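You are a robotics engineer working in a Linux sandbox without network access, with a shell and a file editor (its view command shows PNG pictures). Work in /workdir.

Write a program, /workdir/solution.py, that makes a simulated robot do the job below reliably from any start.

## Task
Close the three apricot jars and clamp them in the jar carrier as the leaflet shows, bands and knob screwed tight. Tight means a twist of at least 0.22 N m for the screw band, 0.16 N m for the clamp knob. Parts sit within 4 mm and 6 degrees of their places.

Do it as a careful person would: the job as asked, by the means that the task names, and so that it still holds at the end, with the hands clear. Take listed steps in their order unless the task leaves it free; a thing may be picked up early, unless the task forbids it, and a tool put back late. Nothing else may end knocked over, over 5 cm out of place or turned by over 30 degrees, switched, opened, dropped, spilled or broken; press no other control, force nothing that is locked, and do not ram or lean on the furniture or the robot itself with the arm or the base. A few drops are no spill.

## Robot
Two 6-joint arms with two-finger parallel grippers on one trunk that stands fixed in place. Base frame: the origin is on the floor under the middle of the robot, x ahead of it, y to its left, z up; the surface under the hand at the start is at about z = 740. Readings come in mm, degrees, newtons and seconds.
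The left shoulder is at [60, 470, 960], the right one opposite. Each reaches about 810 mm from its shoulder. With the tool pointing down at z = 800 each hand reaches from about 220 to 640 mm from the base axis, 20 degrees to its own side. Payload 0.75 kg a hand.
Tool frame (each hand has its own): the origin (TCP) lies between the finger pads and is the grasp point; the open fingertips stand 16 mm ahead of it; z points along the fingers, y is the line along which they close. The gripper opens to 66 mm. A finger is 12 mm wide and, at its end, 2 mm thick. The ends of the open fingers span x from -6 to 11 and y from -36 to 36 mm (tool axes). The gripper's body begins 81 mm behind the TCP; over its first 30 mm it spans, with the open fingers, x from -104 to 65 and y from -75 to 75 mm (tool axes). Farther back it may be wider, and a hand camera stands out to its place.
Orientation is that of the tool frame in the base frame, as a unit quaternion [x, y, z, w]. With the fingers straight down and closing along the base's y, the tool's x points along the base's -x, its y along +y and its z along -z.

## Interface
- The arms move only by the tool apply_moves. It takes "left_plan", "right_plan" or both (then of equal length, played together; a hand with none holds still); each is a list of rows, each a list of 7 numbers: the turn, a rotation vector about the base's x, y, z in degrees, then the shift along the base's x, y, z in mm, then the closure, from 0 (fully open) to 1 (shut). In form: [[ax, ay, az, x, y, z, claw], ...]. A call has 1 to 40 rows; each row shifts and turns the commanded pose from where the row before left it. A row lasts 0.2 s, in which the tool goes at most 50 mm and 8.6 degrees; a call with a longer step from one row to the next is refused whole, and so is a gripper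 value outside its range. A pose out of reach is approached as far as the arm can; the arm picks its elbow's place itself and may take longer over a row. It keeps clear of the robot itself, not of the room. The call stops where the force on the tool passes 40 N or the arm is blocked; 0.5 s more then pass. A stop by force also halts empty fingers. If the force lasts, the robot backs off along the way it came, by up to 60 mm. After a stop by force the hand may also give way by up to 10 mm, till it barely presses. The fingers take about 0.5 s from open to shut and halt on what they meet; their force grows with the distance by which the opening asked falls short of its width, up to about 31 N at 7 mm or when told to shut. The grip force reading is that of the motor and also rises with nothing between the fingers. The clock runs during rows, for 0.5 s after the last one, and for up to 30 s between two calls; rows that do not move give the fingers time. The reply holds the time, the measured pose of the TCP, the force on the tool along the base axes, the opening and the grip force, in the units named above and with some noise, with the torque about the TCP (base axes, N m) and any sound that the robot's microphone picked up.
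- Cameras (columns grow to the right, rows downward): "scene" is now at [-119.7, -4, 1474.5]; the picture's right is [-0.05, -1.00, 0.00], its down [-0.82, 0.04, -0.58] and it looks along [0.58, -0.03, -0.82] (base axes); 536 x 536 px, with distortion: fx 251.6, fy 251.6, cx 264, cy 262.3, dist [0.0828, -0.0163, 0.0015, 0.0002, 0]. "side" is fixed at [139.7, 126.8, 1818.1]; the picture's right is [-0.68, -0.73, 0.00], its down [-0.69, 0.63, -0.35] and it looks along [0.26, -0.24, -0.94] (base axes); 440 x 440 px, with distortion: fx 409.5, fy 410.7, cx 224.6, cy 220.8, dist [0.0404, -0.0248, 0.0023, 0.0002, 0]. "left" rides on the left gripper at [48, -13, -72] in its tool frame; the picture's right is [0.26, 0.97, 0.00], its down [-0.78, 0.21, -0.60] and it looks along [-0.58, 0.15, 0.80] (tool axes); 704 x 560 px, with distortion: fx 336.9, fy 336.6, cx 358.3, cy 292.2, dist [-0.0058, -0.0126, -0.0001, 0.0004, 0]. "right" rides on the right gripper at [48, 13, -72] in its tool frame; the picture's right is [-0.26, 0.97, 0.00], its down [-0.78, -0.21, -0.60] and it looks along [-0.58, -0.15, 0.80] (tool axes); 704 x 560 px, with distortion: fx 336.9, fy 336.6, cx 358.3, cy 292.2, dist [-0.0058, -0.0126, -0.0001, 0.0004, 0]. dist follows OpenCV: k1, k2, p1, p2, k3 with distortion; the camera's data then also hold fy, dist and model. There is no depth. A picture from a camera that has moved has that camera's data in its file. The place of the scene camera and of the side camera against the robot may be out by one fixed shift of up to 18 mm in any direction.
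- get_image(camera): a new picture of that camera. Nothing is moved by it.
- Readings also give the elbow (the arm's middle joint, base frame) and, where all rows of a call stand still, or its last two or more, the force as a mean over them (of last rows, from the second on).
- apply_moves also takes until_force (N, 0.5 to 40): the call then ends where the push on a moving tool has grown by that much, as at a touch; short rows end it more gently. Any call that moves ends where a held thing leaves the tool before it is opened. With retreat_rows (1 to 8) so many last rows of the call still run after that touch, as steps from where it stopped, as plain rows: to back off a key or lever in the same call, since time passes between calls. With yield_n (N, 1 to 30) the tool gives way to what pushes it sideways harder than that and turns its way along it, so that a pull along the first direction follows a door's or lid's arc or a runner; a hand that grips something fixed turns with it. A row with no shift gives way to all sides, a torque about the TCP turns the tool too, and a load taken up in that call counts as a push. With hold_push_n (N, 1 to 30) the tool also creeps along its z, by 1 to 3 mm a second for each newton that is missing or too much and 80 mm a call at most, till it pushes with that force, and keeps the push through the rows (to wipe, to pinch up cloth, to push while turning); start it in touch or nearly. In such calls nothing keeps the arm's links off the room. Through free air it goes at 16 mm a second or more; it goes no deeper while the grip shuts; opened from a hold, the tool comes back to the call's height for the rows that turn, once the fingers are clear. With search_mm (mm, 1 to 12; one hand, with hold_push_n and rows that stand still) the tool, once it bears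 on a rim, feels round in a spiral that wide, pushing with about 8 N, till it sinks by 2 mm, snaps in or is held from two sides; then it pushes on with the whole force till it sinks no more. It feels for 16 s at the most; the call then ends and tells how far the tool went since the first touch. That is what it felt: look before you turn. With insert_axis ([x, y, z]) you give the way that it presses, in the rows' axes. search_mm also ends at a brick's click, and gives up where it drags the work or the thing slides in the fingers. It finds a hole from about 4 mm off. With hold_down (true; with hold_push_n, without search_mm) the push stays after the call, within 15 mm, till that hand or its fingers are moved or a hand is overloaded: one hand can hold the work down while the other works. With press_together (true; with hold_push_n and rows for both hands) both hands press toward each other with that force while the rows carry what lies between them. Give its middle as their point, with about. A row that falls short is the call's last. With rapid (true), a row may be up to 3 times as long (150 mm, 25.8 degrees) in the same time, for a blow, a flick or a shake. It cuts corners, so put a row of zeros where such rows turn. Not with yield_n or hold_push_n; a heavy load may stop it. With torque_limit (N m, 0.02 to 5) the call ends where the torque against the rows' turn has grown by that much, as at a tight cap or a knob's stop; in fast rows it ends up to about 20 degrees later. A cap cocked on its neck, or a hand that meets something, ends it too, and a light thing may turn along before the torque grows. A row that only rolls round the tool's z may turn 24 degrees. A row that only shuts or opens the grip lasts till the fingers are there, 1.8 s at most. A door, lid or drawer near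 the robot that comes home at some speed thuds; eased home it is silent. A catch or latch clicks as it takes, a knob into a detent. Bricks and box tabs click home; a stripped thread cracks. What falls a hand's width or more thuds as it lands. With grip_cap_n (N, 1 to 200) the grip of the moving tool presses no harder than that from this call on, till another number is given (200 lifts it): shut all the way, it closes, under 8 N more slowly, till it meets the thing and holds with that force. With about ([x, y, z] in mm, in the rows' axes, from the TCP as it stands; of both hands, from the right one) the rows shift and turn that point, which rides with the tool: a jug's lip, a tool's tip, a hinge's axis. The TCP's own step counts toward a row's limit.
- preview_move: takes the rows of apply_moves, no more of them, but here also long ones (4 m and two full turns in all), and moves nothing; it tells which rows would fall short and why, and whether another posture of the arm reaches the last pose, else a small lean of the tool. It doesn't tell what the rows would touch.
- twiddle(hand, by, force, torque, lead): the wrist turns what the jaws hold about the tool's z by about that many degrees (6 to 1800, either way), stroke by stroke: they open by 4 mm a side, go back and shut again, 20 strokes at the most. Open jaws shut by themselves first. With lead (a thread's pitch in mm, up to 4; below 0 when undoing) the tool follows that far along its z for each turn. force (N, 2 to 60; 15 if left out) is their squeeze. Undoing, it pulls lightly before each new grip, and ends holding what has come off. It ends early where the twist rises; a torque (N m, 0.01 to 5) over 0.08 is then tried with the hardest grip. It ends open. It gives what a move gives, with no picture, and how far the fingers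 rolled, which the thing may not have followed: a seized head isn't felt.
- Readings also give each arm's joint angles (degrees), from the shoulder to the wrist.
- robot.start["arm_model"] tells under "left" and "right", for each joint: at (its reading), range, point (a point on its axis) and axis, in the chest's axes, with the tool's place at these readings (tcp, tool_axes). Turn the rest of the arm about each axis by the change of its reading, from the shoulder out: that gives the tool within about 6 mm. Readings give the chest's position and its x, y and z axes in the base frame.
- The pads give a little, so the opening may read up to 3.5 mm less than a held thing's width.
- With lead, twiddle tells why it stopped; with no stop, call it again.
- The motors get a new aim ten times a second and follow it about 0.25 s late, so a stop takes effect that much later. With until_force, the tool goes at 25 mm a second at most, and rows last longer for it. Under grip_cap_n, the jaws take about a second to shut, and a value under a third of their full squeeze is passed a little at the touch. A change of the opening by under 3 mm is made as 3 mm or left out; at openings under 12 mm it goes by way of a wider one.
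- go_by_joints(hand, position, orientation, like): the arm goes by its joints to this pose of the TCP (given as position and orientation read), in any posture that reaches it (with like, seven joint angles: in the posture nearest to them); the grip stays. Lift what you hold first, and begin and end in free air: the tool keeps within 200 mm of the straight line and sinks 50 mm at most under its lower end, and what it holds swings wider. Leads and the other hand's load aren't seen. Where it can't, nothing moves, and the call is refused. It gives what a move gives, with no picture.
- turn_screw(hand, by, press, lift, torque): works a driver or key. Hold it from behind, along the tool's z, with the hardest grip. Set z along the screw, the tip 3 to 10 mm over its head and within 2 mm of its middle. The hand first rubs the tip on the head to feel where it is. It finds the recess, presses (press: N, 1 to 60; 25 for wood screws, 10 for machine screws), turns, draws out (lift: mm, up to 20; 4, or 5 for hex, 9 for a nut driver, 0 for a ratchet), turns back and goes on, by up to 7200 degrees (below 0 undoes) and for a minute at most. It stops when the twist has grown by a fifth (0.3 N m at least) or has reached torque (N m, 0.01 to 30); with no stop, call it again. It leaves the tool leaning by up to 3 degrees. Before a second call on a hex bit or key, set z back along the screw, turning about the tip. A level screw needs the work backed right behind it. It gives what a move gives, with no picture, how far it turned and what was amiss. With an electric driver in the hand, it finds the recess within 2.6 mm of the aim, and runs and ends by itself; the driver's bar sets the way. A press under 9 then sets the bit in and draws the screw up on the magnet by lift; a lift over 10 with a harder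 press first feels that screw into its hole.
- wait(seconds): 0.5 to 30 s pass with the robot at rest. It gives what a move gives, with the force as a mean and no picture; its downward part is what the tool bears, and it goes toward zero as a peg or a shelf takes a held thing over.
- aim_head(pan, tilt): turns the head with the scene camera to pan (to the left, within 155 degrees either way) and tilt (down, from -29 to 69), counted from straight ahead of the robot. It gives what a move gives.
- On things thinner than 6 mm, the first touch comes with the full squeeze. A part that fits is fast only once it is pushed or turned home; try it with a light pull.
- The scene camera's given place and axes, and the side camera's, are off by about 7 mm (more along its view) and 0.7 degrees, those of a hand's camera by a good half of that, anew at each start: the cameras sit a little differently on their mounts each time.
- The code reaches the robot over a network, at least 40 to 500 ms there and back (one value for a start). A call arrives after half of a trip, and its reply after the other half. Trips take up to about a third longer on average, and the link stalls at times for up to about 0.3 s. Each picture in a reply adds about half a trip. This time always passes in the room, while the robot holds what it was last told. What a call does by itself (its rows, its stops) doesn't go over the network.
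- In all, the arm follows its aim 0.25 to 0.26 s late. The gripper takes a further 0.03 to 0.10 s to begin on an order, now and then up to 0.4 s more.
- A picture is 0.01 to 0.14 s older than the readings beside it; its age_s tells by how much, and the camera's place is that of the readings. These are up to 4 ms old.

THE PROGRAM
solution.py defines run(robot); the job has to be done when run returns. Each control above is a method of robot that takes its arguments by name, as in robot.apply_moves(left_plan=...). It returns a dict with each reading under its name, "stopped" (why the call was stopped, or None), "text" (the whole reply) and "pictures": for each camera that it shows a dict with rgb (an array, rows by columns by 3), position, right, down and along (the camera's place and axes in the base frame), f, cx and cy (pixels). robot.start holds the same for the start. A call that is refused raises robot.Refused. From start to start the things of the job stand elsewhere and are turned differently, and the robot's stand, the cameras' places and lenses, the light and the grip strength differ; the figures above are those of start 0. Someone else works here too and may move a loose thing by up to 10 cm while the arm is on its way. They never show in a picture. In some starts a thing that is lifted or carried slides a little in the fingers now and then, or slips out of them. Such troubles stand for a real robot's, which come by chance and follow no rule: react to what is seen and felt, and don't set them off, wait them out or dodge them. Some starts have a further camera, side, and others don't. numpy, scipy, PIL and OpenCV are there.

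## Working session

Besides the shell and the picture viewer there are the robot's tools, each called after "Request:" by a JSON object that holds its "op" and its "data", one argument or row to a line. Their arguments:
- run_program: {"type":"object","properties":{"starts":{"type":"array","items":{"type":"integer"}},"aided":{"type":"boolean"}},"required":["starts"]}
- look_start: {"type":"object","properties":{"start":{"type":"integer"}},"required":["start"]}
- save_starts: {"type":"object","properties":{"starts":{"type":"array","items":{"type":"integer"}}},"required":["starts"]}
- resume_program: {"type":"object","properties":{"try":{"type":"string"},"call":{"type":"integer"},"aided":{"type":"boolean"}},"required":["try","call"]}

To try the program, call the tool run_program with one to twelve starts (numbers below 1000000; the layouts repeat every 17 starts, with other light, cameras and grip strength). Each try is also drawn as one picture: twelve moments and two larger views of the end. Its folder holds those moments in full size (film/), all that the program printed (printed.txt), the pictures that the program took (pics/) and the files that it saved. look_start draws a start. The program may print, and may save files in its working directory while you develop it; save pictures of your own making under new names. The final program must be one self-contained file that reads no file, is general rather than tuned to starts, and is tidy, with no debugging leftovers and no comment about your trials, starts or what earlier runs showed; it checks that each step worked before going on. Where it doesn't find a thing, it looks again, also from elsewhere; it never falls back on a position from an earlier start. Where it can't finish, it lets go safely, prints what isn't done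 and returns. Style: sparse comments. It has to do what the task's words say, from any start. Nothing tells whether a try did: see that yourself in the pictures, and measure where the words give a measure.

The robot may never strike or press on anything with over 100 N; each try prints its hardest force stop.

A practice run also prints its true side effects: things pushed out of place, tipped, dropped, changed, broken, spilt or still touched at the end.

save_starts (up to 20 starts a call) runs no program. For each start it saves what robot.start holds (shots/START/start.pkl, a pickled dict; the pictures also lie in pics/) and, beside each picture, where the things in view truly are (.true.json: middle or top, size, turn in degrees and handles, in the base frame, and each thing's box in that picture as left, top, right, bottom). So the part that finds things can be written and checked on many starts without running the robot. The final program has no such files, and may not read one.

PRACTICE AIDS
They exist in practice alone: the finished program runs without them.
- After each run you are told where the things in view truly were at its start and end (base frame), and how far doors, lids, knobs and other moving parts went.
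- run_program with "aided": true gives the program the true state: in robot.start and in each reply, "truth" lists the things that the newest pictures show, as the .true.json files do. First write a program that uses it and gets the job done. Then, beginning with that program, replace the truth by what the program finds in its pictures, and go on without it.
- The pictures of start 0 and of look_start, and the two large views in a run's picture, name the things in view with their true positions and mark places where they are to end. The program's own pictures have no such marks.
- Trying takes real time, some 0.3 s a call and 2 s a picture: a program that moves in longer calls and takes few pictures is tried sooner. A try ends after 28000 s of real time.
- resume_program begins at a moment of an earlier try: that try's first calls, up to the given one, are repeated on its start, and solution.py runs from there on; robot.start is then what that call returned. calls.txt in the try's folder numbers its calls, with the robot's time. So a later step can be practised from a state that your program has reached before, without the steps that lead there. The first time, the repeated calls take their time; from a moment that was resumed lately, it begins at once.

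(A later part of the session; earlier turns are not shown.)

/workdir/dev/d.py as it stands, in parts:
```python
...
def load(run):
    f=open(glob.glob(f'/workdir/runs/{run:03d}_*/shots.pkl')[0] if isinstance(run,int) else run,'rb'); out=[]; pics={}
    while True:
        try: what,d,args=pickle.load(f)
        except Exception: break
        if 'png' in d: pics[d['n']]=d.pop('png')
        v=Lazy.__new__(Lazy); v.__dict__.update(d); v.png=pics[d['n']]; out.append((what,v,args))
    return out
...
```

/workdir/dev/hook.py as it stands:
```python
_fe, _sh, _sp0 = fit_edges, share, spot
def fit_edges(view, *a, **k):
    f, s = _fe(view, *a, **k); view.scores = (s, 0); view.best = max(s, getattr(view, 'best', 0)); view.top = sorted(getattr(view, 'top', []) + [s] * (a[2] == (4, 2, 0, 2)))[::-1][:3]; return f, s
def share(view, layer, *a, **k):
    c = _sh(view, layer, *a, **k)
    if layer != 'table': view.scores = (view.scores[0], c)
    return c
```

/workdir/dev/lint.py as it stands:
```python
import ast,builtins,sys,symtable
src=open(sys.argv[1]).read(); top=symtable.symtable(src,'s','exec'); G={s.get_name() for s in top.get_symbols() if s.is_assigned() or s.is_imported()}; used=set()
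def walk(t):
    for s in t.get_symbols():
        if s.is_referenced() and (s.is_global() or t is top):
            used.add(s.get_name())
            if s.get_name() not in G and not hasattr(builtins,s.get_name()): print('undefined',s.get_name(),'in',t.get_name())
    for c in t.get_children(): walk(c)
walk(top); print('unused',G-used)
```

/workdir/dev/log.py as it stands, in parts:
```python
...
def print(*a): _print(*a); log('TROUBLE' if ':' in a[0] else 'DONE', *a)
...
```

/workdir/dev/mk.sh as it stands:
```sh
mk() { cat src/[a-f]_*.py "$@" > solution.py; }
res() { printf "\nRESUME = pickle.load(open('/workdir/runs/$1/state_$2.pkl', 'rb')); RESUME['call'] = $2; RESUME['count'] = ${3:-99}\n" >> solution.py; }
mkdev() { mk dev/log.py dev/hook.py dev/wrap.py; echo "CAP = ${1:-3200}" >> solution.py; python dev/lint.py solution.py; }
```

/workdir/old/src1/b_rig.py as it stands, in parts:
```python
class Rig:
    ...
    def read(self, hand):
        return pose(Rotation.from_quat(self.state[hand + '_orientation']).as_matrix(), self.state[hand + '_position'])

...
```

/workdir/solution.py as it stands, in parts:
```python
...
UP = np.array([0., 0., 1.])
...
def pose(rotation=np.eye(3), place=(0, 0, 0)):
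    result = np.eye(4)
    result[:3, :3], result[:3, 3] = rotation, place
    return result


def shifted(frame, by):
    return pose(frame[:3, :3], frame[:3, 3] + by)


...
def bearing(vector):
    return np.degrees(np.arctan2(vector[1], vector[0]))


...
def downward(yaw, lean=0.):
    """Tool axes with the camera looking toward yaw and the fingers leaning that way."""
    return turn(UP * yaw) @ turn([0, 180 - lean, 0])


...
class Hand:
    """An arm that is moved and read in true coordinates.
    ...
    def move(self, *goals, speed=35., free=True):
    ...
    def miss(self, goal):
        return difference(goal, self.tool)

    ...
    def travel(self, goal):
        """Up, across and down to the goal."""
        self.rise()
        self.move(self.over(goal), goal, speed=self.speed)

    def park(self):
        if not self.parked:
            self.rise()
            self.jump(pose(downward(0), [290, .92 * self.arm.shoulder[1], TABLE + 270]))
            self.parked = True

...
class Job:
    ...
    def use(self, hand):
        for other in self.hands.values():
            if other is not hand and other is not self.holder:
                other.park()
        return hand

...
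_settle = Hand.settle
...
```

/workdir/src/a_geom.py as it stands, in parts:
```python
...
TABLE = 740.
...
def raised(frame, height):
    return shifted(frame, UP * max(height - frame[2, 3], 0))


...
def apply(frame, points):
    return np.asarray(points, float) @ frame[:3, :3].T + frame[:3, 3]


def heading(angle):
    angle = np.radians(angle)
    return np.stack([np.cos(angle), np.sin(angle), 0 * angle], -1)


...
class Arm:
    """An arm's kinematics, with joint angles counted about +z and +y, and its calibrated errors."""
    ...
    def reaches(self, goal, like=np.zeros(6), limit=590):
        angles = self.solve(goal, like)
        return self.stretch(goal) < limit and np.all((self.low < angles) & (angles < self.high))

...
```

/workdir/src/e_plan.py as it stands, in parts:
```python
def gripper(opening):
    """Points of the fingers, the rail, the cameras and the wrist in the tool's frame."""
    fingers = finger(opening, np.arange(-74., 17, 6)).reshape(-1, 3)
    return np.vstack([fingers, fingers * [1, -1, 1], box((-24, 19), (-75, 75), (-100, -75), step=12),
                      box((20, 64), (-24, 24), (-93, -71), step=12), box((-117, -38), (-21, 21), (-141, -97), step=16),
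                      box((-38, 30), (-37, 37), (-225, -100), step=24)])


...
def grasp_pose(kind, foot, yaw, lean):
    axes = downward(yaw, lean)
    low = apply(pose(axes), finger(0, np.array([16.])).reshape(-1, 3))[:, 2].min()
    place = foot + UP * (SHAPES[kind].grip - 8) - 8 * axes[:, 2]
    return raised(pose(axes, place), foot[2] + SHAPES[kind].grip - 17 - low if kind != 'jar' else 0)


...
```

Request:
{"op": "run_program", "data": {
  "starts": [1064,2201,3307,4410,5520,6631,7745,8852,9967,11073,12189,13296],
  "aided": false
}}

```text
start 1064: the program ran to its end; ended at 1947 s after 1193 calls; force stops 0; side effects: none; picture: runs/051_start1064/film.png
truly, at the start (base frame, mm): jar carrier middle [477.0, -185.0, 806.0], turned 27.0 degrees; apricot jar middle [433.0, 23.0, 785.0], turned 83.0 degrees; sealing lid middle [284.0, -346.0, 746.0], turned -36.0 degrees; apricot jar middle [493.0, 243.0, 785.0], turned 31.0 degrees; sealing lid middle [605.0, -565.0, 746.0], turned -82.0 degrees; apricot jar middle [398.0, 130.0, 785.0], turned 137.0 degrees; sealing lid middle [701.0, -182.0, 746.0], turned 22.0 degrees; clamp star middle [569.0, 77.0, 748.0], turned -89.0 degrees; screw band middle [559.0, -421.0, 750.0], turned -8.0 degrees; screw band middle [296.0, -480.0, 750.0], turned -124.0 degrees; screw band middle [679.0, -380.0, 750.0], turned 179.0 degrees; clamp knob middle [726.0, -285.0, 754.0], turned 99.0 degrees
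truly, at the end (base frame, mm): jar carrier middle [306.0, -1.0, 806.0], turned 30.0 degrees; apricot jar middle [357.0, -1.0, 793.0], turned 134.0 degrees; sealing lid middle [357.0, -1.0, 838.0], turned -66.0 degrees; apricot jar middle [279.0, -46.0, 793.0], turned -59.0 degrees; sealing lid middle [278.0, 44.0, 838.0], turned 48.0 degrees; apricot jar middle [279.0, 44.0, 793.0], turned 122.0 degrees; sealing lid middle [280.0, -46.0, 838.0], turned 58.0 degrees; clamp star middle [321.0, -1.0, 856.0], turned -89.0 degrees; screw band middle [279.0, 44.0, 838.0], turned -76.0 degrees; screw band middle [357.0, -1.0, 838.0], turned 38.0 degrees; screw band middle [279.0, -46.0, 838.0], turned 48.0 degrees; clamp knob middle [783.0, -234.0, 754.0], turned 99.0 degrees
setting on band 2: the right hand does not get to its place
setting on the knob: the knob is not where it was
setting on the knob: the knob is out of reach
setting on the knob: the knob is out of reach
setting on the knob: the knob is out of reach
setting on the knob: the knob is out of reach
setting on the knob: the knob is out of reach
Not done: setting on the knob, tightening the knob

start 2201: the program ran to its end; ended at 1980 s after 1099 calls; force stops 0; side effects: none; picture: runs/051_start2201/film.png
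truly, at the start (base frame, mm): jar carrier middle [593.0, 33.0, 806.0], turned -142.0 degrees; apricot jar middle [314.0, 398.0, 785.0], turned -154.0 degrees; sealing lid middle [428.0, -4.0, 746.0], turned 1.0 degrees; apricot jar middle [489.0, 201.0, 785.0], turned -90.0 degrees; sealing lid middle [414.0, 86.0, 746.0], turned 103.0 degrees; apricot jar middle [422.0, 407.0, 785.0], turned 135.0 degrees; sealing lid middle [400.0, -127.0, 746.0], turned 38.0 degrees; clamp star middle [641.0, 268.0, 748.0], turned -180.0 degrees; screw band middle [611.0, -371.0, 750.0], turned 139.0 degrees; screw band middle [503.0, -281.0, 750.0], turned 162.0 degrees; screw band middle [587.0, -274.0, 750.0], turned -175.0 degrees; clamp knob middle [415.0, -269.0, 754.0], turned -139.0 degrees
truly, at the end (base frame, mm): jar carrier middle [300.0, -1.0, 806.0], turned 150.0 degrees; apricot jar middle [352.0, -1.0, 793.0], turned -139.0 degrees; sealing lid middle [352.0, -1.0, 838.0], turned -52.0 degrees; apricot jar middle [274.0, -45.0, 793.0], turned -179.0 degrees; sealing lid middle [275.0, 43.0, 838.0], turned 89.0 degrees; apricot jar middle [275.0, 43.0, 793.0], turned 84.0 degrees; sealing lid middle [275.0, -44.0, 838.0], turned 51.0 degrees; clamp star middle [292.0, -14.0, 856.0], turned 151.0 degrees; screw band middle [275.0, 43.0, 838.0], turned 49.0 degrees; screw band middle [352.0, -1.0, 838.0], turned -48.0 degrees; screw band middle [274.0, -45.0, 838.0], turned 43.0 degrees; clamp knob middle [300.0, -1.0, 879.0], turned -107.0 degrees
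setting up the carrier: the left arm was stopped in row 16 (left hand): the held thing left the tool
The jars are closed and clamped.

start 3307: the program ran to its end; ended at 2101 s after 998 calls; force stops 0; side effects: none; picture: runs/051_start3307/film.png
truly, at the start (base frame, mm): jar carrier middle [411.0, -68.0, 806.0], turned -27.0 degrees; apricot jar middle [353.0, 125.0, 785.0], turned -165.0 degrees; sealing lid middle [350.0, -298.0, 746.0], turned 171.0 degrees; apricot jar middle [479.0, 254.0, 785.0], turned -126.0 degrees; sealing lid middle [607.0, -121.0, 746.0], turned -73.0 degrees; apricot jar middle [636.0, 367.0, 785.0], turned -74.0 degrees; sealing lid middle [693.0, -230.0, 746.0], turned -155.0 degrees; clamp star middle [662.0, 127.0, 748.0], turned 89.0 degrees; screw band middle [623.0, -334.0, 750.0], turned -109.0 degrees; screw band middle [515.0, -360.0, 750.0], turned -29.0 degrees; screw band middle [626.0, -455.0, 750.0], turned 89.0 degrees; clamp knob middle [506.0, -227.0, 754.0], turned -112.0 degrees
truly, at the end (base frame, mm): jar carrier middle [302.0, 2.0, 806.0], turned 30.0 degrees; apricot jar middle [354.0, 3.0, 793.0], turned -116.0 degrees; sealing lid middle [354.0, 3.0, 838.0], turned 141.0 degrees; apricot jar middle [277.0, 47.0, 793.0], turned -161.0 degrees; sealing lid middle [277.0, 48.0, 838.0], turned 13.0 degrees; apricot jar middle [276.0, -42.0, 793.0], turned 175.0 degrees; sealing lid middle [276.0, -42.0, 838.0], turned -115.0 degrees; clamp star middle [295.0, 16.0, 856.0], turned 29.0 degrees; screw band middle [276.0, -42.0, 838.0], turned 113.0 degrees; screw band middle [354.0, 3.0, 838.0], turned 133.0 degrees; screw band middle [277.0, 47.0, 838.0], turned 21.0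 degrees; clamp knob middle [302.0, 2.0, 879.0], turned -69.0 degrees
The jars are closed and clamped.

start 4410: the program ran to its end; ended at 2072 s after 1037 calls; force stops 0; side effects: none; picture: runs/051_start4410/film.png
truly, at the start (base frame, mm): jar carrier middle [373.0, 73.0, 806.0], turned -170.0 degrees; apricot jar middle [584.0, -99.0, 785.0], turned 145.0 degrees; sealing lid middle [364.0, -316.0, 746.0], turned -46.0 degrees; apricot jar middle [520.0, 427.0, 785.0], turned -141.0 degrees; sealing lid middle [505.0, -258.0, 746.0], turned 54.0 degrees; apricot jar middle [401.0, 225.0, 785.0], turned 77.0 degrees; sealing lid middle [523.0, -477.0, 746.0], turned -85.0 degrees; clamp star middle [650.0, 139.0, 748.0], turned -177.0 degrees; screw band middle [389.0, -96.0, 750.0], turned 171.0 degrees; screw band middle [636.0, -243.0, 750.0], turned 153.0 degrees; screw band middle [529.0, -386.0, 750.0], turned 160.0 degrees; clamp knob middle [315.0, -166.0, 754.0], turned 117.0 degrees
truly, at the end (base frame, mm): jar carrier middle [307.0, 0.0, 806.0], turned 149.0 degrees; apricot jar middle [280.0, -44.0, 793.0], turned 169.0 degrees; sealing lid middle [359.0, 0.0, 838.0], turned -77.0 degrees; apricot jar middle [281.0, 46.0, 793.0], turned 175.0 degrees; sealing lid middle [281.0, -44.0, 838.0], turned 87.0 degrees; apricot jar middle [359.0, 0.0, 793.0], turned 110.0 degrees; sealing lid middle [281.0, 47.0, 838.0], turned 38.0 degrees; clamp star middle [298.0, -14.0, 856.0], turned 150.0 degrees; screw band middle [281.0, 46.0, 838.0], turned 61.0 degrees; screw band middle [280.0, -44.0, 838.0], turned -8.0 degrees; screw band middle [359.0, 0.0, 838.0], turned -36.0 degrees; clamp knob middle [307.0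, 0.0, 879.0], turned 138.0 degrees
setting on jar 2: the jar is not where it was
The jars are closed and clamped.

start 5520: the program ran to its end; ended at 1984 s after 981 calls; force stops 0; side effects: none; picture: runs/051_start5520/film.png
truly, at the start (base frame, mm): jar carrier middle [454.0, -11.0, 806.0], turned -87.0 degrees; apricot jar middle [409.0, 164.0, 785.0], turned 122.0 degrees; sealing lid middle [425.0, -349.0, 746.0], turned 48.0 degrees; apricot jar middle [399.0, 316.0, 785.0], turned -79.0 degrees; sealing lid middle [512.0, -163.0, 746.0], turned 47.0 degrees; apricot jar middle [469.0, 400.0, 785.0], turned 171.0 degrees; sealing lid middle [364.0, -169.0, 746.0], turned -64.0 degrees; clamp star middle [581.0, 237.0, 748.0], turned 103.0 degrees; screw band middle [671.0, -348.0, 750.0], turned -25.0 degrees; screw band middle [469.0, -248.0, 750.0], turned -111.0 degrees; screw band middle [582.0, -321.0, 750.0], turned 153.0 degrees; clamp knob middle [587.0, -238.0, 754.0], turned -166.0 degrees
truly, at the end (base frame, mm): jar carrier middle [307.0, 1.0, 806.0], turned -89.0 degrees; apricot jar middle [282.0, -44.0, 793.0], turned 44.0 degrees; sealing lid middle [358.0, 2.0, 838.0], turned 31.0 degrees; apricot jar middle [359.0, 2.0, 793.0], turned -55.0 degrees; sealing lid middle [282.0, -44.0, 838.0], turned 72.0 degrees; apricot jar middle [280.0, 46.0, 793.0], turned 122.0 degrees; sealing lid middle [279.0, 46.0, 838.0], turned 11.0 degrees; clamp star middle [300.0, 14.0, 856.0], turned 30.0 degrees; screw band middle [282.0, -44.0, 838.0], turned -173.0 degrees; screw band middle [359.0, 2.0, 838.0], turned 20.0 degrees; screw band middle [280.0, 46.0, 838.0], turned 74.0 degrees; clamp knob middle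 [307.0, 1.0, 879.0], turned -118.0 degrees
The jars are closed and clamped.

start 6631: the program ran to its end; ended at 2037 s after 1041 calls; force stops 0; side effects: none; picture: runs/051_start6631/film.png
truly, at the start (base frame, mm): jar carrier middle [381.0, 81.0, 806.0], turned 179.0 degrees; apricot jar middle [601.0, 226.0, 785.0], turned 12.0 degrees; sealing lid middle [315.0, -170.0, 746.0], turned -38.0 degrees; apricot jar middle [589.0, 130.0, 785.0], turned 116.0 degrees; sealing lid middle [436.0, -132.0, 746.0], turned 67.0 degrees; apricot jar middle [313.0, 347.0, 785.0], turned -158.0 degrees; sealing lid middle [455.0, -387.0, 746.0], turned -39.0 degrees; clamp star middle [546.0, 546.0, 748.0], turned -45.0 degrees; screw band middle [564.0, 42.0, 750.0], turned 89.0 degrees; screw band middle [582.0, -99.0, 750.0], turned 81.0 degrees; screw band middle [555.0, -250.0, 750.0], turned 28.0 degrees; clamp knob middle [689.0, 196.0, 754.0], turned 178.0 degrees
truly, at the end (base frame, mm): jar carrier middle [305.0, 1.0, 806.0], turned 150.0 degrees; apricot jar middle [280.0, -44.0, 793.0], turned -87.0 degrees; sealing lid middle [357.0, 2.0, 838.0], turned -87.0 degrees; apricot jar middle [279.0, 47.0, 793.0], turned 90.0 degrees; sealing lid middle [280.0, -43.0, 838.0], turned 85.0 degrees; apricot jar middle [357.0, 1.0, 793.0], turned -134.0 degrees; sealing lid middle [279.0, 46.0, 838.0], turned 69.0 degrees; clamp star middle [322.0, 1.0, 856.0], turned -89.0 degrees; screw band middle [280.0, -44.0, 838.0], turned -176.0 degrees; screw band middle [279.0, 47.0, 838.0], turned -19.0 degrees; screw band middle [357.0, 1.0, 838.0], turned -177.0 degrees; clamp knob middle [305.0, 1.0, 879.0], turned 54.0 degrees
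setting on jar 2: the jar is not where it was
The jars are closed and clamped.

start 7745: the program ran to its end; ended at 2182 s after 1077 calls; force stops 0; side effects: none; picture: runs/051_start7745/film.png
truly, at the start (base frame, mm): jar carrier middle [477.0, -185.0, 806.0], turned 27.0 degrees; apricot jar middle [433.0, 23.0, 785.0], turned 83.0 degrees; sealing lid middle [284.0, -346.0, 746.0], turned -36.0 degrees; apricot jar middle [493.0, 243.0, 785.0], turned 31.0 degrees; sealing lid middle [605.0, -565.0, 746.0], turned -82.0 degrees; apricot jar middle [398.0, 130.0, 785.0], turned 137.0 degrees; sealing lid middle [701.0, -182.0, 746.0], turned 22.0 degrees; clamp star middle [569.0, 77.0, 748.0], turned -89.0 degrees; screw band middle [559.0, -421.0, 750.0], turned -8.0 degrees; screw band middle [296.0, -480.0, 750.0], turned -124.0 degrees; screw band middle [679.0, -380.0, 750.0], turned 179.0 degrees; clamp knob middle [726.0, -285.0, 754.0], turned 99.0 degrees
truly, at the end (base frame, mm): jar carrier middle [305.0, -4.0, 806.0], turned 28.0 degrees; apricot jar middle [357.0, -6.0, 793.0], turned 133.0 degrees; sealing lid middle [356.0, -6.0, 838.0], turned -65.0 degrees; apricot jar middle [278.0, -47.0, 793.0], turned -62.0 degrees; sealing lid middle [281.0, 40.0, 838.0], turned 46.0 degrees; apricot jar middle [281.0, 41.0, 793.0], turned 122.0 degrees; sealing lid middle [278.0, -48.0, 838.0], turned 58.0 degrees; clamp star middle [322.0, -5.0, 856.0], turned -91.0 degrees; screw band middle [281.0, 41.0, 838.0], turned -90.0 degrees; screw band middle [357.0, -6.0, 838.0], turned 37.0 degrees; screw band middle [278.0, -47.0, 838.0], turned 31.0 degrees; clamp knob middle [305.0, -4.0, 879.0], turned 108.0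 degrees
tightening the knob: the right hand does not get to its place
The jars are closed and clamped.

start 8852: the program ran to its end; ended at 2106 s after 991 calls; force stops 0; side effects: none; picture: runs/051_start8852/film.png
truly, at the start (base frame, mm): jar carrier middle [454.0, -11.0, 806.0], turned -87.0 degrees; apricot jar middle [409.0, 164.0, 785.0], turned 122.0 degrees; sealing lid middle [425.0, -349.0, 746.0], turned 48.0 degrees; apricot jar middle [399.0, 316.0, 785.0], turned -79.0 degrees; sealing lid middle [512.0, -163.0, 746.0], turned 47.0 degrees; apricot jar middle [469.0, 400.0, 785.0], turned 171.0 degrees; sealing lid middle [364.0, -169.0, 746.0], turned -64.0 degrees; clamp star middle [581.0, 237.0, 748.0], turned 103.0 degrees; screw band middle [671.0, -348.0, 750.0], turned -25.0 degrees; screw band middle [469.0, -248.0, 750.0], turned -111.0 degrees; screw band middle [582.0, -321.0, 750.0], turned 153.0 degrees; clamp knob middle [587.0, -238.0, 754.0], turned -166.0 degrees
truly, at the end (base frame, mm): jar carrier middle [305.0, 2.0, 806.0], turned -90.0 degrees; apricot jar middle [279.0, -43.0, 793.0], turned 43.0 degrees; sealing lid middle [355.0, 2.0, 838.0], turned 23.0 degrees; apricot jar middle [356.0, 2.0, 793.0], turned -54.0 degrees; sealing lid middle [278.0, -43.0, 838.0], turned 73.0 degrees; apricot jar middle [278.0, 48.0, 793.0], turned 120.0 degrees; sealing lid middle [278.0, 48.0, 838.0], turned 11.0 degrees; clamp star middle [296.0, 16.0, 856.0], turned 30.0 degrees; screw band middle [279.0, -43.0, 838.0], turned -159.0 degrees; screw band middle [356.0, 2.0, 838.0], turned 32.0 degrees; screw band middle [278.0, 48.0, 838.0], turned 60.0 degrees; clamp knob middle [305.0,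 2.0, 879.0], turned -120.0 degrees
The jars are closed and clamped.

start 9967: the program ran to its end; ended at 1681 s after 947 calls; force stops 0; side effects: none; picture: runs/051_start9967/film.png
truly, at the start (base frame, mm): jar carrier middle [577.0, 112.0, 806.0], turned 66.0 degrees; apricot jar middle [337.0, 467.0, 785.0], turned -132.0 degrees; sealing lid middle [450.0, -72.0, 746.0], turned -22.0 degrees; apricot jar middle [367.0, 336.0, 785.0], turned 13.0 degrees; sealing lid middle [393.0, 185.0, 746.0], turned 74.0 degrees; apricot jar middle [283.0, 122.0, 785.0], turned 30.0 degrees; sealing lid middle [515.0, -341.0, 746.0], turned -110.0 degrees; clamp star middle [607.0, 500.0, 748.0], turned -122.0 degrees; screw band middle [609.0, -270.0, 750.0], turned 3.0 degrees; screw band middle [437.0, -222.0, 750.0], turned 125.0 degrees; screw band middle [287.0, -252.0, 750.0], turned -164.0 degrees; clamp knob middle [608.0, -58.0, 754.0], turned -127.0 degrees
truly, at the end (base frame, mm): jar carrier middle [304.0, -6.0, 806.0], turned 31.0 degrees; apricot jar middle [355.0, -6.0, 793.0], turned -130.0 degrees; sealing lid middle [278.0, -51.0, 838.0], turned 7.0 degrees; apricot jar middle [277.0, 40.0, 793.0], turned -23.0 degrees; sealing lid middle [354.0, -6.0, 838.0], turned 116.0 degrees; apricot jar middle [278.0, -50.0, 793.0], turned -32.0 degrees; sealing lid middle [277.0, 39.0, 838.0], turned -5.0 degrees; clamp star middle [296.0, -19.0, 856.0], turned 150.0 degrees; screw band middle [278.0, -50.0, 838.0], turned -141.0 degrees; screw band middle [277.0, 40.0, 838.0], turned 29.0 degrees; screw band middle [355.0, -6.0, 838.0], turned -45.0 degrees; clamp knob middle [304.0, -6.0, 879.0], turned 161.0 degrees
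The jars are closed and clamped.

start 11073: the program ran to its end; ended at 1941 s after 1096 calls; force stops 0; side effects: none; picture: runs/051_start11073/film.png
truly, at the start (base frame, mm): jar carrier middle [561.0, 22.0, 806.0], turned 5.0 degrees; apricot jar middle [366.0, -20.0, 785.0], turned 44.0 degrees; sealing lid middle [458.0, -175.0, 746.0], turned -53.0 degrees; apricot jar middle [322.0, 296.0, 785.0], turned -109.0 degrees; sealing lid middle [601.0, -405.0, 746.0], turned 178.0 degrees; apricot jar middle [323.0, 117.0, 785.0], turned 144.0 degrees; sealing lid middle [500.0, -384.0, 746.0], turned -14.0 degrees; clamp star middle [563.0, 255.0, 748.0], turned 174.0 degrees; screw band middle [455.0, -299.0, 750.0], turned 158.0 degrees; screw band middle [574.0, -334.0, 750.0], turned -1.0 degrees; screw band middle [697.0, -123.0, 750.0], turned -162.0 degrees; clamp knob middle [548.0, -189.0, 754.0], turned 81.0 degrees
truly, at the end (base frame, mm): jar carrier middle [302.0, 0.0, 806.0], turned 30.0 degrees; apricot jar middle [354.0, -1.0, 793.0], turned -12.0 degrees; sealing lid middle [277.0, 44.0, 838.0], turned 30.0 degrees; apricot jar middle [276.0, 44.0, 793.0], turned -137.0 degrees; sealing lid middle [275.0, -45.0, 838.0], turned -98.0 degrees; apricot jar middle [276.0, -44.0, 793.0], turned 77.0 degrees; sealing lid middle [355.0, -1.0, 838.0], turned -25.0 degrees; clamp star middle [293.0, -14.0, 856.0], turned 150.0 degrees; screw band middle [354.0, -1.0, 838.0], turned -63.0 degrees; screw band middle [276.0, 44.0, 838.0], turned -79.0 degrees; screw band middle [276.0, -44.0, 838.0], turned 31.0 degrees; clamp knob middle [302.0, 0.0, 879.0], turned 120.0 degrees
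The jars are closed and clamped.

start 12189: the program ran to its end; ended at 1823 s after 1016 calls; force stops 0; side effects: none; picture: runs/051_start12189/film.png
truly, at the start (base frame, mm): jar carrier middle [488.0, -92.0, 806.0], turned -84.0 degrees; apricot jar middle [564.0, -260.0, 785.0], turned -97.0 degrees; sealing lid middle [640.0, -57.0, 746.0], turned -25.0 degrees; apricot jar middle [448.0, 80.0, 785.0], turned -76.0 degrees; sealing lid middle [265.0, -424.0, 746.0], turned -162.0 degrees; apricot jar middle [380.0, 371.0, 785.0], turned 120.0 degrees; sealing lid middle [738.0, -308.0, 746.0], turned 24.0 degrees; clamp star middle [528.0, 243.0, 748.0], turned 94.0 degrees; screw band middle [475.0, -589.0, 750.0], turned -55.0 degrees; screw band middle [331.0, -330.0, 750.0], turned 1.0 degrees; screw band middle [544.0, -344.0, 750.0], turned -71.0 degrees; clamp knob middle [454.0, -345.0, 754.0], turned -42.0 degrees
truly, at the end (base frame, mm): jar carrier middle [306.0, -1.0, 806.0], turned -91.0 degrees; apricot jar middle [280.0, 44.0, 793.0], turned 2.0 degrees; sealing lid middle [279.0, -44.0, 838.0], turned -1.0 degrees; apricot jar middle [279.0, -44.0, 793.0], turned -153.0 degrees; sealing lid middle [357.0, -1.0, 838.0], turned -177.0 degrees; apricot jar middle [357.0, -1.0, 793.0], turned 136.0 degrees; sealing lid middle [280.0, 44.0, 838.0], turned 131.0 degrees; clamp star middle [298.0, 14.0, 856.0], turned 29.0 degrees; screw band middle [280.0, 44.0, 838.0], turned -93.0 degrees; screw band middle [357.0, -1.0, 838.0], turned 134.0 degrees; screw band middle [279.0, -44.0, 838.0], turned 135.0 degrees; clamp knob middle [306.0, -1.0, 879.0], turned -24.0 degrees
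The jars are closed and clamped.

start 13296: the program ran to its end; ended at 1812 s after 1073 calls; force stops 0; side effects: none; picture: runs/051_start13296/film.png
truly, at the start (base frame, mm): jar carrier middle [322.0, -7.0, 806.0], turned -107.0 degrees; apricot jar middle [558.0, 253.0, 785.0], turned -51.0 degrees; sealing lid middle [456.0, -439.0, 746.0], turned 53.0 degrees; apricot jar middle [416.0, 313.0, 785.0], turned -140.0 degrees; sealing lid middle [655.0, -175.0, 746.0], turned -157.0 degrees; apricot jar middle [520.0, 368.0, 785.0], turned -161.0 degrees; sealing lid middle [302.0, -317.0, 746.0], turned -44.0 degrees; clamp star middle [592.0, 21.0, 748.0], turned 115.0 degrees; screw band middle [539.0, -178.0, 750.0], turned 121.0 degrees; screw band middle [724.0, -322.0, 750.0], turned 127.0 degrees; screw band middle [457.0, -276.0, 750.0], turned -89.0 degrees; clamp knob middle [661.0, -418.0, 754.0], turned -81.0 degrees
truly, at the end (base frame, mm): jar carrier middle [302.0, 1.0, 806.0], turned -90.0 degrees; apricot jar middle [276.0, -45.0, 793.0], turned -147.0 degrees; sealing lid middle [275.0, 48.0, 838.0], turned 167.0 degrees; apricot jar middle [353.0, 1.0, 793.0], turned -116.0 degrees; sealing lid middle [276.0, -45.0, 838.0], turned -124.0 degrees; apricot jar middle [275.0, 47.0, 793.0], turned 153.0 degrees; sealing lid middle [353.0, 0.0, 838.0], turned -76.0 degrees; clamp star middle [293.0, -12.0, 856.0], turned 150.0 degrees; screw band middle [275.0, 47.0, 838.0], turned 24.0 degrees; screw band middle [276.0, -45.0, 838.0], turned -10.0 degrees; screw band middle [353.0, 1.0, 838.0], turned 60.0 degrees; clamp knob middle [302.0, 1.0, 879.0], turned -17.0 degrees
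setting up the carrier: the carrier moved while it was measured
The jars are closed and clamped.
```

```bash
cd /workdir; grep -B4 "does not get to" runs/051_start1064/out.txt runs/051_start7745/out.txt -h | cut -c1-170; grep -E "stock|NONE" runs/051_start1064/out.txt | tail -7 | cut -c1-100; sed -n 1,8p runs/051_start13296/out.txt | cut -c1-120; grep -E "force|SOUND|refused|short|BAD" runs/051_*/out.txt | cut -c10-130; cat > tmp/a.py <<'E'
exec(open('/workdir/dev/d.py').read())
st=pickle.load(open('/workdir/runs/051_start1064/state_0.pkl','rb'))['start']
arm=Arm(st,'right'); print(arm.upper,arm.fore,arm.hand,arm.shoulder,arm.low,arm.high)
for kind in ('knob','lid','band','jar','star'):
    for lean in (48,52,56,60,64):
        def far(f):
            ok=[d for d in range(600,830) if arm.reaches(f(grasp_pose(kind,np.r_[arm.shoulder[:2],TABLE]+d*heading(18.),18,lean)))]
            return max(ok) if ok else 0
        g=grasp_pose(kind,np.array([700,0,TABLE]),0,lean)
        print(kind,lean,'grasp',far(lambda g:g),'raised',far(lambda g:raised(g,930)),'r-60',far(lambda g:raised(g,870)),'z',round(g[2,3]-TABLE),'body',round(apply(g,gripper(60))[:,2].min()-TABLE,1),end=' | ')
    print()
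E
python tmp/a.py
```

```text
845 #132 m band pick [ 0.4 -1.   0.1 -0.1 -0.5  0. ] [100. 100.]
851 #133 c fit/put_on/offer [-0.2  0.1 -0.4 -0.3 -0.2  0. ] 85
852 #134 m band offer [-0.  -0.2  0.2 -0.2  0.1 -0. ] [ 94.7 100. ]
854 #135 m band offer [ 0.   0.  -0.  -0.1 -0.1 -0. ] [ 98.2 100. ]
873 #135 TROUBLE setting on band 2: the right hand does not get to its place
--
1880 #189 stroke 271 0.02
1913 #189 unsettled r tighten [ 0.3 -0.5  0.7 -0.8  0.3 -0.1] sag [ 0.   0.5 -1.2 -0.2  1.2  0.7]
1924 #189 stroke 271 0.0
1949 #189 stroke 271 -0.03
1981 #189 TROUBLE tightening the knob: the right hand does not get to its place
940 #151 stock b(389,-168) k(727,-282) s(552,79) b(680,-377)
1669 #199 NONE knob shift/pick/grab [10.1  0. ]
1715 #213 stock k(781,-231)
1770 #227 stock k(780,-231)
1824 #241 stock k(781,-232)
1878 #255 stock k(780,-231)
1933 #269 stock k(781,-231)
47 #14 found [328.6  -8.3] -16 [[69.3 68.9 35.9]]
89 #28 TROUBLE setting up the carrier: the carrier moved while it was measured
133 #42 found [361.3  54.2] -21 [[57.7 57.5 57.2]]
177 #56 cal [12] [342.   43.7] -137.8
177 #56 stock b(538,-179) l(300,-317) l(655,-178) l(455,-440) b(457,-279) s(606,25) k(657,-420) b(722,-324) j(561,249) j
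177 #56 setting up the carrier call 131
198 #58 c station_carrier/carry_carrier/grab [ 0.6  0.5  0.   0.2 -0.1  0.2] 80
270 #72 found [306.5  -4.3] -23 [[77.5 76.8 43.3]]
start2201/out.txt:193 #38 force 31 touch_down/lower/nudge/_send2 
start2201/out.txt:262 #45 force 1 travel/rise/move/_send2 stopped in row 16 (left hand): the held thing left the tool; th
start2201/out.txt:1550 #195 refused go_by_joints was refused: it found no way there; nothing movedTraceback (most recent call last):
  File "/workdir/tmp/a.py", line 2, in <module>
    st=pickle.load(open('/workdir/runs/051_start1064/state_0.pkl','rb'))['start']
                   ~~~~^^^^^^^^^^^^^^^^^^^^^^^^^^^^^^^^^^^^^^^^^^^^^^^^
FileNotFoundError: [Errno 2] No such file or directory: '/workdir/runs/051_start1064/state_0.pkl'
```

```bash
cd /workdir; sed -i "s#pickle.load(open('/workdir/runs/051_start1064/state_0.pkl','rb'))#pickle.load(open(sorted(glob.glob('/workdir/runs/051_start1064/state_*.pkl'))[0],'rb'))#" tmp/a.py; python tmp/a.py
cat > dev/fr.py <<'E'
DATA = []
_lag0 = Hand.lag
def _lag(self, angles, way): return _lag0(self, angles, way) + way * getattr(self, 'slack', 0)
Hand.lag = _lag
_learn0 = Hand.learn
def _learn(self, rates, wanted):
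    way = G.get('way', np.zeros(6)); e = wanted - self.angles
    DATA.append((G['variant'], self.side, G['spot'], rates.max(), way, e, self.angles, self.command, self.sag.copy(), getattr(self, 'slack', np.zeros(6)) + np.zeros(6)))
    if G['variant']: self.slack = np.clip(getattr(self, 'slack', 0) + .6 * rates * way * np.clip(e, -.8, .8), -.45 * np.array([.2, 1, .6, .3, .3, .3]), .5)
    _learn0(self, rates, wanted)
Hand.learn = _learn
_lag1 = Hand.lag
def _lag2(self, angles, way): G['way'] = way + np.zeros(6); return _lag1(self, angles, way)
Hand.lag = _lag2
def run(robot):
    job = Job(robot); G['variant'] = 0; G['spot'] = -1; R = []
    for h in job.hands.values(): h.park()
    for side, spots in (('right', [(278, 45), (304, 0)]), ('left', [(356, 0)])):
        hand = job.use(job.hands[side])
        for variant in (0, 1):
            G['variant'] = variant; hand.slack = np.zeros(6); dice = np.random.default_rng(3)
            for k, spot in enumerate(spots):
                G['spot'] = k; hand.park(); yaw = bearing(np.r_[spot, 0] - hand.arm.shoulder)
                for n in range(7):
                    goal = pose(downward(yaw + 40 * k), np.r_[spot, 900] + dice.uniform(-2, 2, 3))
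                    hand.travel(shifted(goal, 40 * UP)) if n == 0 else None
                    if n % 3 == 0: hand.move(shifted(goal, 40 * UP), speed=12.); hand.move(shifted(goal, 4 * UP), speed=12.)
                    c = G['c']
                    try: _settle(hand, goal)
                    except Trouble: pass
                    R.append((variant, side, k, G['c'] - c, hand.miss(goal)))
    pickle.dump((DATA, R), open('fr.pkl', 'wb'))
E
. dev/mk.sh; mkdev >/dev/null; cat dev/fr.py >> solution.py
```

```text
305.80807706795446 299.9943666137749 199.81363817317376 [  60.  -470.1  960.1] [-168. -103.    7. -168. -102. -168.] [168.  69. 173. 168. 123. 168.]
knob 48 grasp 734 raised 735 r-60 742 z 28 body 9.0 | knob 52 grasp 739 raised 746 r-60 752 z 28 body 9.0 | knob 56 grasp 742 raised 756 r-60 761 z 27 body 9.0 | knob 60 grasp 743 raised 765 r-60 769 z 27 body 6.6 | knob 64 grasp 742 raised 773 r-60 776 z 26 body -0.5 | 
lid 48 grasp 732 raised 735 r-60 742 z 22 body 3.0 | lid 52 grasp 736 raised 746 r-60 752 z 22 body 3.0 | lid 56 grasp 739 raised 756 r-60 761 z 21 body 3.0 | lid 60 grasp 740 raised 765 r-60 769 z 21 body 0.6 | lid 64 grasp 738 raised 773 r-60 776 z 20 body -6.5 | 
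band 48 grasp 732 raised 735 r-60 742 z 22 body 3.0 | band 52 grasp 736 raised 746 r-60 752 z 22 body 3.0 | band 56 grasp 739 raised 756 r-60 761 z 21 body 3.0 | band 60 grasp 740 raised 765 r-60 769 z 21 body 0.6 | band 64 grasp 738 raised 773 r-60 776 z 20 body -6.5 | 
jar 48 grasp 743 raised 735 r-60 742 z 63 body 44.5 | jar 52 grasp 752 raised 746 r-60 752 z 63 body 44.4 | jar 56 grasp 757 raised 756 r-60 761 z 62 body 44.4 | jar 60 grasp 760 raised 765 r-60 769 z 62 body 42.1 | jar 64 grasp 761 raised 773 r-60 776 z 62 body 35.1 | 
star 48 grasp 732 raised 735 r-60 742 z 23 body 4.0 | star 52 grasp 737 raised 746 r-60 752 z 23 body 4.0 | star 56 grasp 739 raised 756 r-60 761 z 22 body 4.0 | star 60 grasp 740 raised 765 r-60 769 z 22 body 1.6 | star 64 grasp 739 raised 773 r-60 776 z 21 body -5.5 | 
```

Request:
{"op": "run_program", "data": {
  "starts": [1064,7745,30,32,41,37],
  "aided": true
}}

```text
start 1064: the program ran to its end; ended at 458 s after 283 calls; force stops 0; side effects: none; picture: runs/052_start1064/film.png
truly, at the start (base frame, mm): jar carrier middle [477.0, -185.0, 806.0], turned 27.0 degrees; apricot jar middle [433.0, 23.0, 785.0], turned 83.0 degrees; sealing lid middle [284.0, -346.0, 746.0], turned -36.0 degrees; apricot jar middle [493.0, 243.0, 785.0], turned 31.0 degrees; sealing lid middle [605.0, -565.0, 746.0], turned -82.0 degrees; apricot jar middle [398.0, 130.0, 785.0], turned 137.0 degrees; sealing lid middle [701.0, -182.0, 746.0], turned 22.0 degrees; clamp star middle [569.0, 77.0, 748.0], turned -89.0 degrees; screw band middle [559.0, -421.0, 750.0], turned -8.0 degrees; screw band middle [296.0, -480.0, 750.0], turned -124.0 degrees; screw band middle [679.0, -380.0, 750.0], turned 179.0 degrees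; clamp knob middle [726.0, -285.0, 754.0], turned 99.0 degrees
truly, at the end (base frame, mm): jar carrier middle [477.0, -185.0, 806.0], turned 27.0 degrees; apricot jar middle [433.0, 23.0, 785.0], turned 83.0 degrees; sealing lid middle [284.0, -346.0, 746.0], turned -36.0 degrees; apricot jar middle [493.0, 243.0, 785.0], turned 31.0 degrees; sealing lid middle [605.0, -565.0, 746.0], turned -82.0 degrees; apricot jar middle [398.0, 130.0, 785.0], turned 137.0 degrees; sealing lid middle [701.0, -182.0, 746.0], turned 22.0 degrees; clamp star middle [569.0, 77.0, 748.0], turned -89.0 degrees; screw band middle [559.0, -421.0, 750.0], turned -8.0 degrees; screw band middle [296.0, -480.0, 750.0], turned -124.0 degrees; screw band middle [679.0, -380.0, 750.0], turned 179.0 degrees; clamp knob middle [726.0, -285.0, 754.0], turned 99.0 degrees

start 7745: the program ran to its end; ended at 427 s after 225 calls; force stops 0; side effects: none; picture: runs/052_start7745/film.png
truly, at the start (base frame, mm): jar carrier middle [477.0, -185.0, 806.0], turned 27.0 degrees; apricot jar middle [433.0, 23.0, 785.0], turned 83.0 degrees; sealing lid middle [284.0, -346.0, 746.0], turned -36.0 degrees; apricot jar middle [493.0, 243.0, 785.0], turned 31.0 degrees; sealing lid middle [605.0, -565.0, 746.0], turned -82.0 degrees; apricot jar middle [398.0, 130.0, 785.0], turned 137.0 degrees; sealing lid middle [701.0, -182.0, 746.0], turned 22.0 degrees; clamp star middle [569.0, 77.0, 748.0], turned -89.0 degrees; screw band middle [559.0, -421.0, 750.0], turned -8.0 degrees; screw band middle [296.0, -480.0, 750.0], turned -124.0 degrees; screw band middle [679.0, -380.0, 750.0], turned 179.0 degrees; clamp knob middle [726.0, -285.0, 754.0], turned 99.0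 degrees
truly, at the end (base frame, mm): jar carrier middle [477.0, -185.0, 806.0], turned 27.0 degrees; apricot jar middle [433.0, 23.0, 785.0], turned 83.0 degrees; sealing lid middle [284.0, -346.0, 746.0], turned -36.0 degrees; apricot jar middle [493.0, 243.0, 785.0], turned 31.0 degrees; sealing lid middle [605.0, -565.0, 746.0], turned -82.0 degrees; apricot jar middle [398.0, 130.0, 785.0], turned 137.0 degrees; sealing lid middle [701.0, -182.0, 746.0], turned 22.0 degrees; clamp star middle [569.0, 77.0, 748.0], turned -89.0 degrees; screw band middle [559.0, -421.0, 750.0], turned -8.0 degrees; screw band middle [296.0, -480.0, 750.0], turned -124.0 degrees; screw band middle [679.0, -380.0, 750.0], turned 179.0 degrees; clamp knob middle [726.0, -285.0, 754.0], turned 99.0 degrees

start 30: the program ran to its end; ended at 442 s after 255 calls; force stops 0; side effects: none; picture: runs/052_start30/film.png
truly, at the start (base frame, mm): jar carrier middle [574.0, 80.0, 806.0], turned -78.0 degrees; apricot jar middle [375.0, 134.0, 785.0], turned 30.0 degrees; sealing lid middle [426.0, 236.0, 746.0], turned -154.0 degrees; apricot jar middle [260.0, 304.0, 785.0], turned -6.0 degrees; sealing lid middle [652.0, -87.0, 746.0], turned -68.0 degrees; apricot jar middle [535.0, 578.0, 785.0], turned -50.0 degrees; sealing lid middle [690.0, -174.0, 746.0], turned 169.0 degrees; clamp star middle [647.0, 342.0, 748.0], turned -5.0 degrees; screw band middle [314.0, -294.0, 750.0], turned 20.0 degrees; screw band middle [546.0, -218.0, 750.0], turned -178.0 degrees; screw band middle [407.0, -92.0, 750.0], turned 99.0 degrees; clamp knob middle [536.0, -354.0, 754.0], turned -89.0 degrees
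truly, at the end (base frame, mm): jar carrier middle [574.0, 80.0, 806.0], turned -78.0 degrees; apricot jar middle [375.0, 134.0, 785.0], turned 30.0 degrees; sealing lid middle [426.0, 236.0, 746.0], turned -154.0 degrees; apricot jar middle [260.0, 304.0, 785.0], turned -6.0 degrees; sealing lid middle [652.0, -87.0, 746.0], turned -68.0 degrees; apricot jar middle [535.0, 578.0, 785.0], turned -50.0 degrees; sealing lid middle [690.0, -174.0, 746.0], turned 169.0 degrees; clamp star middle [647.0, 342.0, 748.0], turned -5.0 degrees; screw band middle [314.0, -294.0, 750.0], turned 20.0 degrees; screw band middle [546.0, -218.0, 750.0], turned -178.0 degrees; screw band middle [407.0, -92.0, 750.0], turned 99.0 degrees; clamp knob middle [536.0, -354.0, 754.0], turned -89.0 degrees

start 32: the program ran to its end; ended at 477 s after 279 calls; force stops 0; side effects: none; picture: runs/052_start32/film.png
truly, at the start (base frame, mm): jar carrier middle [523.0, 39.0, 806.0], turned -96.0 degrees; apricot jar middle [356.0, 238.0, 785.0], turned -41.0 degrees; sealing lid middle [585.0, -249.0, 746.0], turned 97.0 degrees; apricot jar middle [403.0, 387.0, 785.0], turned -146.0 degrees; sealing lid middle [345.0, 34.0, 746.0], turned 98.0 degrees; apricot jar middle [392.0, 502.0, 785.0], turned 45.0 degrees; sealing lid middle [584.0, -349.0, 746.0], turned -75.0 degrees; clamp star middle [560.0, 291.0, 748.0], turned -88.0 degrees; screw band middle [598.0, -149.0, 750.0], turned 10.0 degrees; screw band middle [426.0, -180.0, 750.0], turned 156.0 degrees; screw band middle [368.0, -346.0, 750.0], turned -63.0 degrees; clamp knob middle [675.0, -103.0, 754.0], turned 118.0 degrees
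truly, at the end (base frame, mm): jar carrier middle [523.0, 39.0, 806.0], turned -96.0 degrees; apricot jar middle [356.0, 238.0, 785.0], turned -41.0 degrees; sealing lid middle [585.0, -249.0, 746.0], turned 97.0 degrees; apricot jar middle [403.0, 387.0, 785.0], turned -146.0 degrees; sealing lid middle [345.0, 34.0, 746.0], turned 98.0 degrees; apricot jar middle [392.0, 502.0, 785.0], turned 45.0 degrees; sealing lid middle [584.0, -349.0, 746.0], turned -75.0 degrees; clamp star middle [560.0, 291.0, 748.0], turned -88.0 degrees; screw band middle [598.0, -149.0, 750.0], turned 10.0 degrees; screw band middle [426.0, -180.0, 750.0], turned 156.0 degrees; screw band middle [368.0, -346.0, 750.0], turned -63.0 degrees; clamp knob middle [675.0, -103.0, 754.0], turned 118.0 degrees

start 41: the program ran to its end; ended at 440 s after 236 calls; force stops 0; side effects: none; picture: runs/052_start41/film.png
truly, at the start (base frame, mm): jar carrier middle [373.0, 74.0, 806.0], turned -170.0 degrees; apricot jar middle [584.0, -99.0, 785.0], turned 145.0 degrees; sealing lid middle [364.0, -316.0, 746.0], turned -46.0 degrees; apricot jar middle [520.0, 427.0, 785.0], turned -141.0 degrees; sealing lid middle [505.0, -258.0, 746.0], turned 54.0 degrees; apricot jar middle [401.0, 225.0, 785.0], turned 77.0 degrees; sealing lid middle [523.0, -476.0, 746.0], turned -85.0 degrees; clamp star middle [650.0, 139.0, 748.0], turned -177.0 degrees; screw band middle [389.0, -95.0, 750.0], turned 171.0 degrees; screw band middle [636.0, -243.0, 750.0], turned 153.0 degrees; screw band middle [529.0, -386.0, 750.0], turned 160.0 degrees; clamp knob middle [315.0, -166.0, 754.0], turned 117.0 degrees
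truly, at the end (base frame, mm): jar carrier middle [373.0, 74.0, 806.0], turned -170.0 degrees; apricot jar middle [584.0, -99.0, 785.0], turned 145.0 degrees; sealing lid middle [364.0, -316.0, 746.0], turned -46.0 degrees; apricot jar middle [520.0, 427.0, 785.0], turned -141.0 degrees; sealing lid middle [505.0, -258.0, 746.0], turned 54.0 degrees; apricot jar middle [401.0, 225.0, 785.0], turned 77.0 degrees; sealing lid middle [523.0, -476.0, 746.0], turned -85.0 degrees; clamp star middle [650.0, 139.0, 748.0], turned -177.0 degrees; screw band middle [389.0, -95.0, 750.0], turned 171.0 degrees; screw band middle [636.0, -243.0, 750.0], turned 153.0 degrees; screw band middle [529.0, -386.0, 750.0], turned 160.0 degrees; clamp knob middle [315.0, -166.0, 754.0], turned 117.0 degrees

start 37: the program ran to its end; ended at 514 s after 318 calls; force stops 0; side effects: none; picture: runs/052_start37/film.png
truly, at the start (base frame, mm): jar carrier middle [569.0, -83.0, 806.0], turned -79.0 degrees; apricot jar middle [475.0, 392.0, 785.0], turned -178.0 degrees; sealing lid middle [412.0, -369.0, 746.0], turned -148.0 degrees; apricot jar middle [459.0, 229.0, 785.0], turned -84.0 degrees; sealing lid middle [311.0, -141.0, 746.0], turned 60.0 degrees; apricot jar middle [295.0, -38.0, 785.0], turned -41.0 degrees; sealing lid middle [569.0, -285.0, 746.0], turned 6.0 degrees; clamp star middle [610.0, 176.0, 748.0], turned -87.0 degrees; screw band middle [683.0, -356.0, 750.0], turned 54.0 degrees; screw band middle [398.0, -6.0, 750.0], turned 162.0 degrees; screw band middle [595.0, -430.0, 750.0], turned -95.0 degrees; clamp knob middle [560.0, -224.0, 754.0], turned 177.0 degrees
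truly, at the end (base frame, mm): jar carrier middle [569.0, -83.0, 806.0], turned -79.0 degrees; apricot jar middle [475.0, 392.0, 785.0], turned -178.0 degrees; sealing lid middle [412.0, -369.0, 746.0], turned -148.0 degrees; apricot jar middle [459.0, 229.0, 785.0], turned -84.0 degrees; sealing lid middle [311.0, -141.0, 746.0], turned 60.0 degrees; apricot jar middle [295.0, -38.0, 785.0], turned -41.0 degrees; sealing lid middle [569.0, -285.0, 746.0], turned 6.0 degrees; clamp star middle [610.0, 176.0, 748.0], turned -87.0 degrees; screw band middle [683.0, -356.0, 750.0], turned 54.0 degrees; screw band middle [398.0, -6.0, 750.0], turned 162.0 degrees; screw band middle [595.0, -430.0, 750.0], turned -95.0 degrees; clamp knob middle [560.0, -224.0, 754.0], turned 177.0 degrees
```

```bash
cd /workdir; cat > tmp/a.py <<'E'
import pickle,glob,numpy as np
np.set_printoptions(precision=2,suppress=True,linewidth=200)
for f in sorted(glob.glob('runs/052_*/fr.pkl')):
    D,R=pickle.load(open(f,'rb')); o=[f.split('start')[1][:-7]]
    for v in (0,1):
        r=[x for x in R if x[0]==v]; o.append('v%d n %.1f max %d miss %.1f'%(v,np.mean([x[3] for x in r]),max(x[3] for x in r),max(np.abs(x[4][:3]).max() for x in r)))
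    print(*o)
    for side in ('right','left'):
        d=[x for x in D if x[1]==side and x[3]<.3 and x[3]>0]
        out=[]
        for j in range(6):
            # true lead = command - angles; error relative to the base model
            e=np.array([(x[4][j], x[5][j]+x[8][j]+x[4][j]*x[9][j]) for x in d if x[4][j]])
            up,dn=e[e[:,0]>0,1],e[e[:,0]<0,1]
            out.append('%+.2f/%+.2f(%.2f)'%((np.median(up)+np.median(dn))/2,(np.median(up)-np.median(dn))/2,np.sqrt((up.var()+dn.var())/2)) if len(up) and len(dn) else '-')
        print('  ',side[0],*out,'slack',d[-1][9][:3])
E
python tmp/a.py
```

```text
1064 v0 n 5.1 max 12 miss 3.0 v1 n 5.8 max 12 miss 6.1
   r -0.01/+0.03(0.07) +0.03/-0.04(0.22) +0.07/+0.20(0.30) +0.03/-0.05(0.12) +0.05/+0.06(0.27) +0.02/-0.03(0.13) slack [ 0.02 -0.11 -0.04]
   l +0.03/+0.06(0.07) -0.10/-0.02(0.18) +0.20/+0.32(0.28) +0.05/-0.06(0.09) -0.12/+0.03(0.29) -0.06/-0.06(0.16) slack [0.04 0.08 0.28]
30 v0 n 4.8 max 12 miss 4.1 v1 n 4.8 max 12 miss 1.5
   r +0.00/+0.04(0.08) +0.06/-0.08(0.25) +0.15/+0.28(0.46) +0.05/-0.05(0.13) -0.00/+0.04(0.32) +0.04/+0.02(0.14) slack [ 0.05 -0.12  0.2 ]
   l +0.02/+0.02(0.07) -0.10/-0.00(0.23) - -0.01/-0.04(0.12) -0.21/-0.05(0.30) +0.00/-0.09(0.15) slack [0.04 0.01 0.13]
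32 v0 n 5.1 max 12 miss 2.2 v1 n 5.6 max 12 miss 4.2
   r -0.02/+0.02(0.06) -0.04/-0.08(0.21) +0.25/+0.20(0.22) +0.02/-0.04(0.11) -0.03/+0.02(0.27) -0.04/-0.05(0.14) slack [ 0.01 -0.14  0.11]
   l +0.01/+0.02(0.05) -0.13/-0.02(0.23) +0.44/+0.13(0.33) -0.00/-0.03(0.07) -0.12/-0.02(0.30) -0.05/-0.01(0.13) slack [ 0.04 -0.    0.1 ]
37 v0 n 7.0 max 12 miss 3.5 v1 n 5.6 max 12 miss 4.9
   r -0.03/+0.01(0.08) -0.21/-0.06(0.24) +0.45/-0.06(0.34) +0.03/-0.03(0.13) -0.25/+0.00(0.33) +0.04/-0.02(0.15) slack [ 0.01 -0.15  0.07]
   l +0.02/+0.06(0.05) +0.07/-0.06(0.18) -0.32/+0.44(0.31) -0.04/-0.03(0.10) +0.19/+0.06(0.28) -0.01/-0.02(0.13) slack [0.04 0.04 0.25]
41 v0 n 4.1 max 10 miss 1.5 v1 n 4.5 max 12 miss 1.5
   r +0.00/+0.03(0.06) -0.06/-0.04(0.17) - +0.05/-0.06(0.13) -0.15/+0.03(0.25) +0.05/-0.00(0.16) slack [ 0.05 -0.05  0.12]
   l -0.03/+0.04(0.07) -0.02/-0.06(0.13) +0.07/-0.08(0.08) -0.04/+0.02(0.12) -0.04/+0.05(0.26) -0.13/-0.07(0.14) slack [ 0.1  -0.13 -0.13]
7745 v0 n 3.9 max 12 miss 1.4 v1 n 4.2 max 12 miss 2.1
   r +0.03/-0.00(0.08) -0.13/-0.02(0.21) +0.23/+0.50(0.16) +0.03/-0.05(0.11) -0.18/-0.06(0.31) +0.07/-0.03(0.15) slack [ 0.01 -0.09  0.35]
   l -0.05/+0.05(0.08) -0.04/-0.05(0.20) +0.28/+0.20(0.19) +0.11/-0.03(0.09) -0.04/+0.02(0.28) -0.12/-0.02(0.12) slack [ 0.03 -0.24 -0.1 ]
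```

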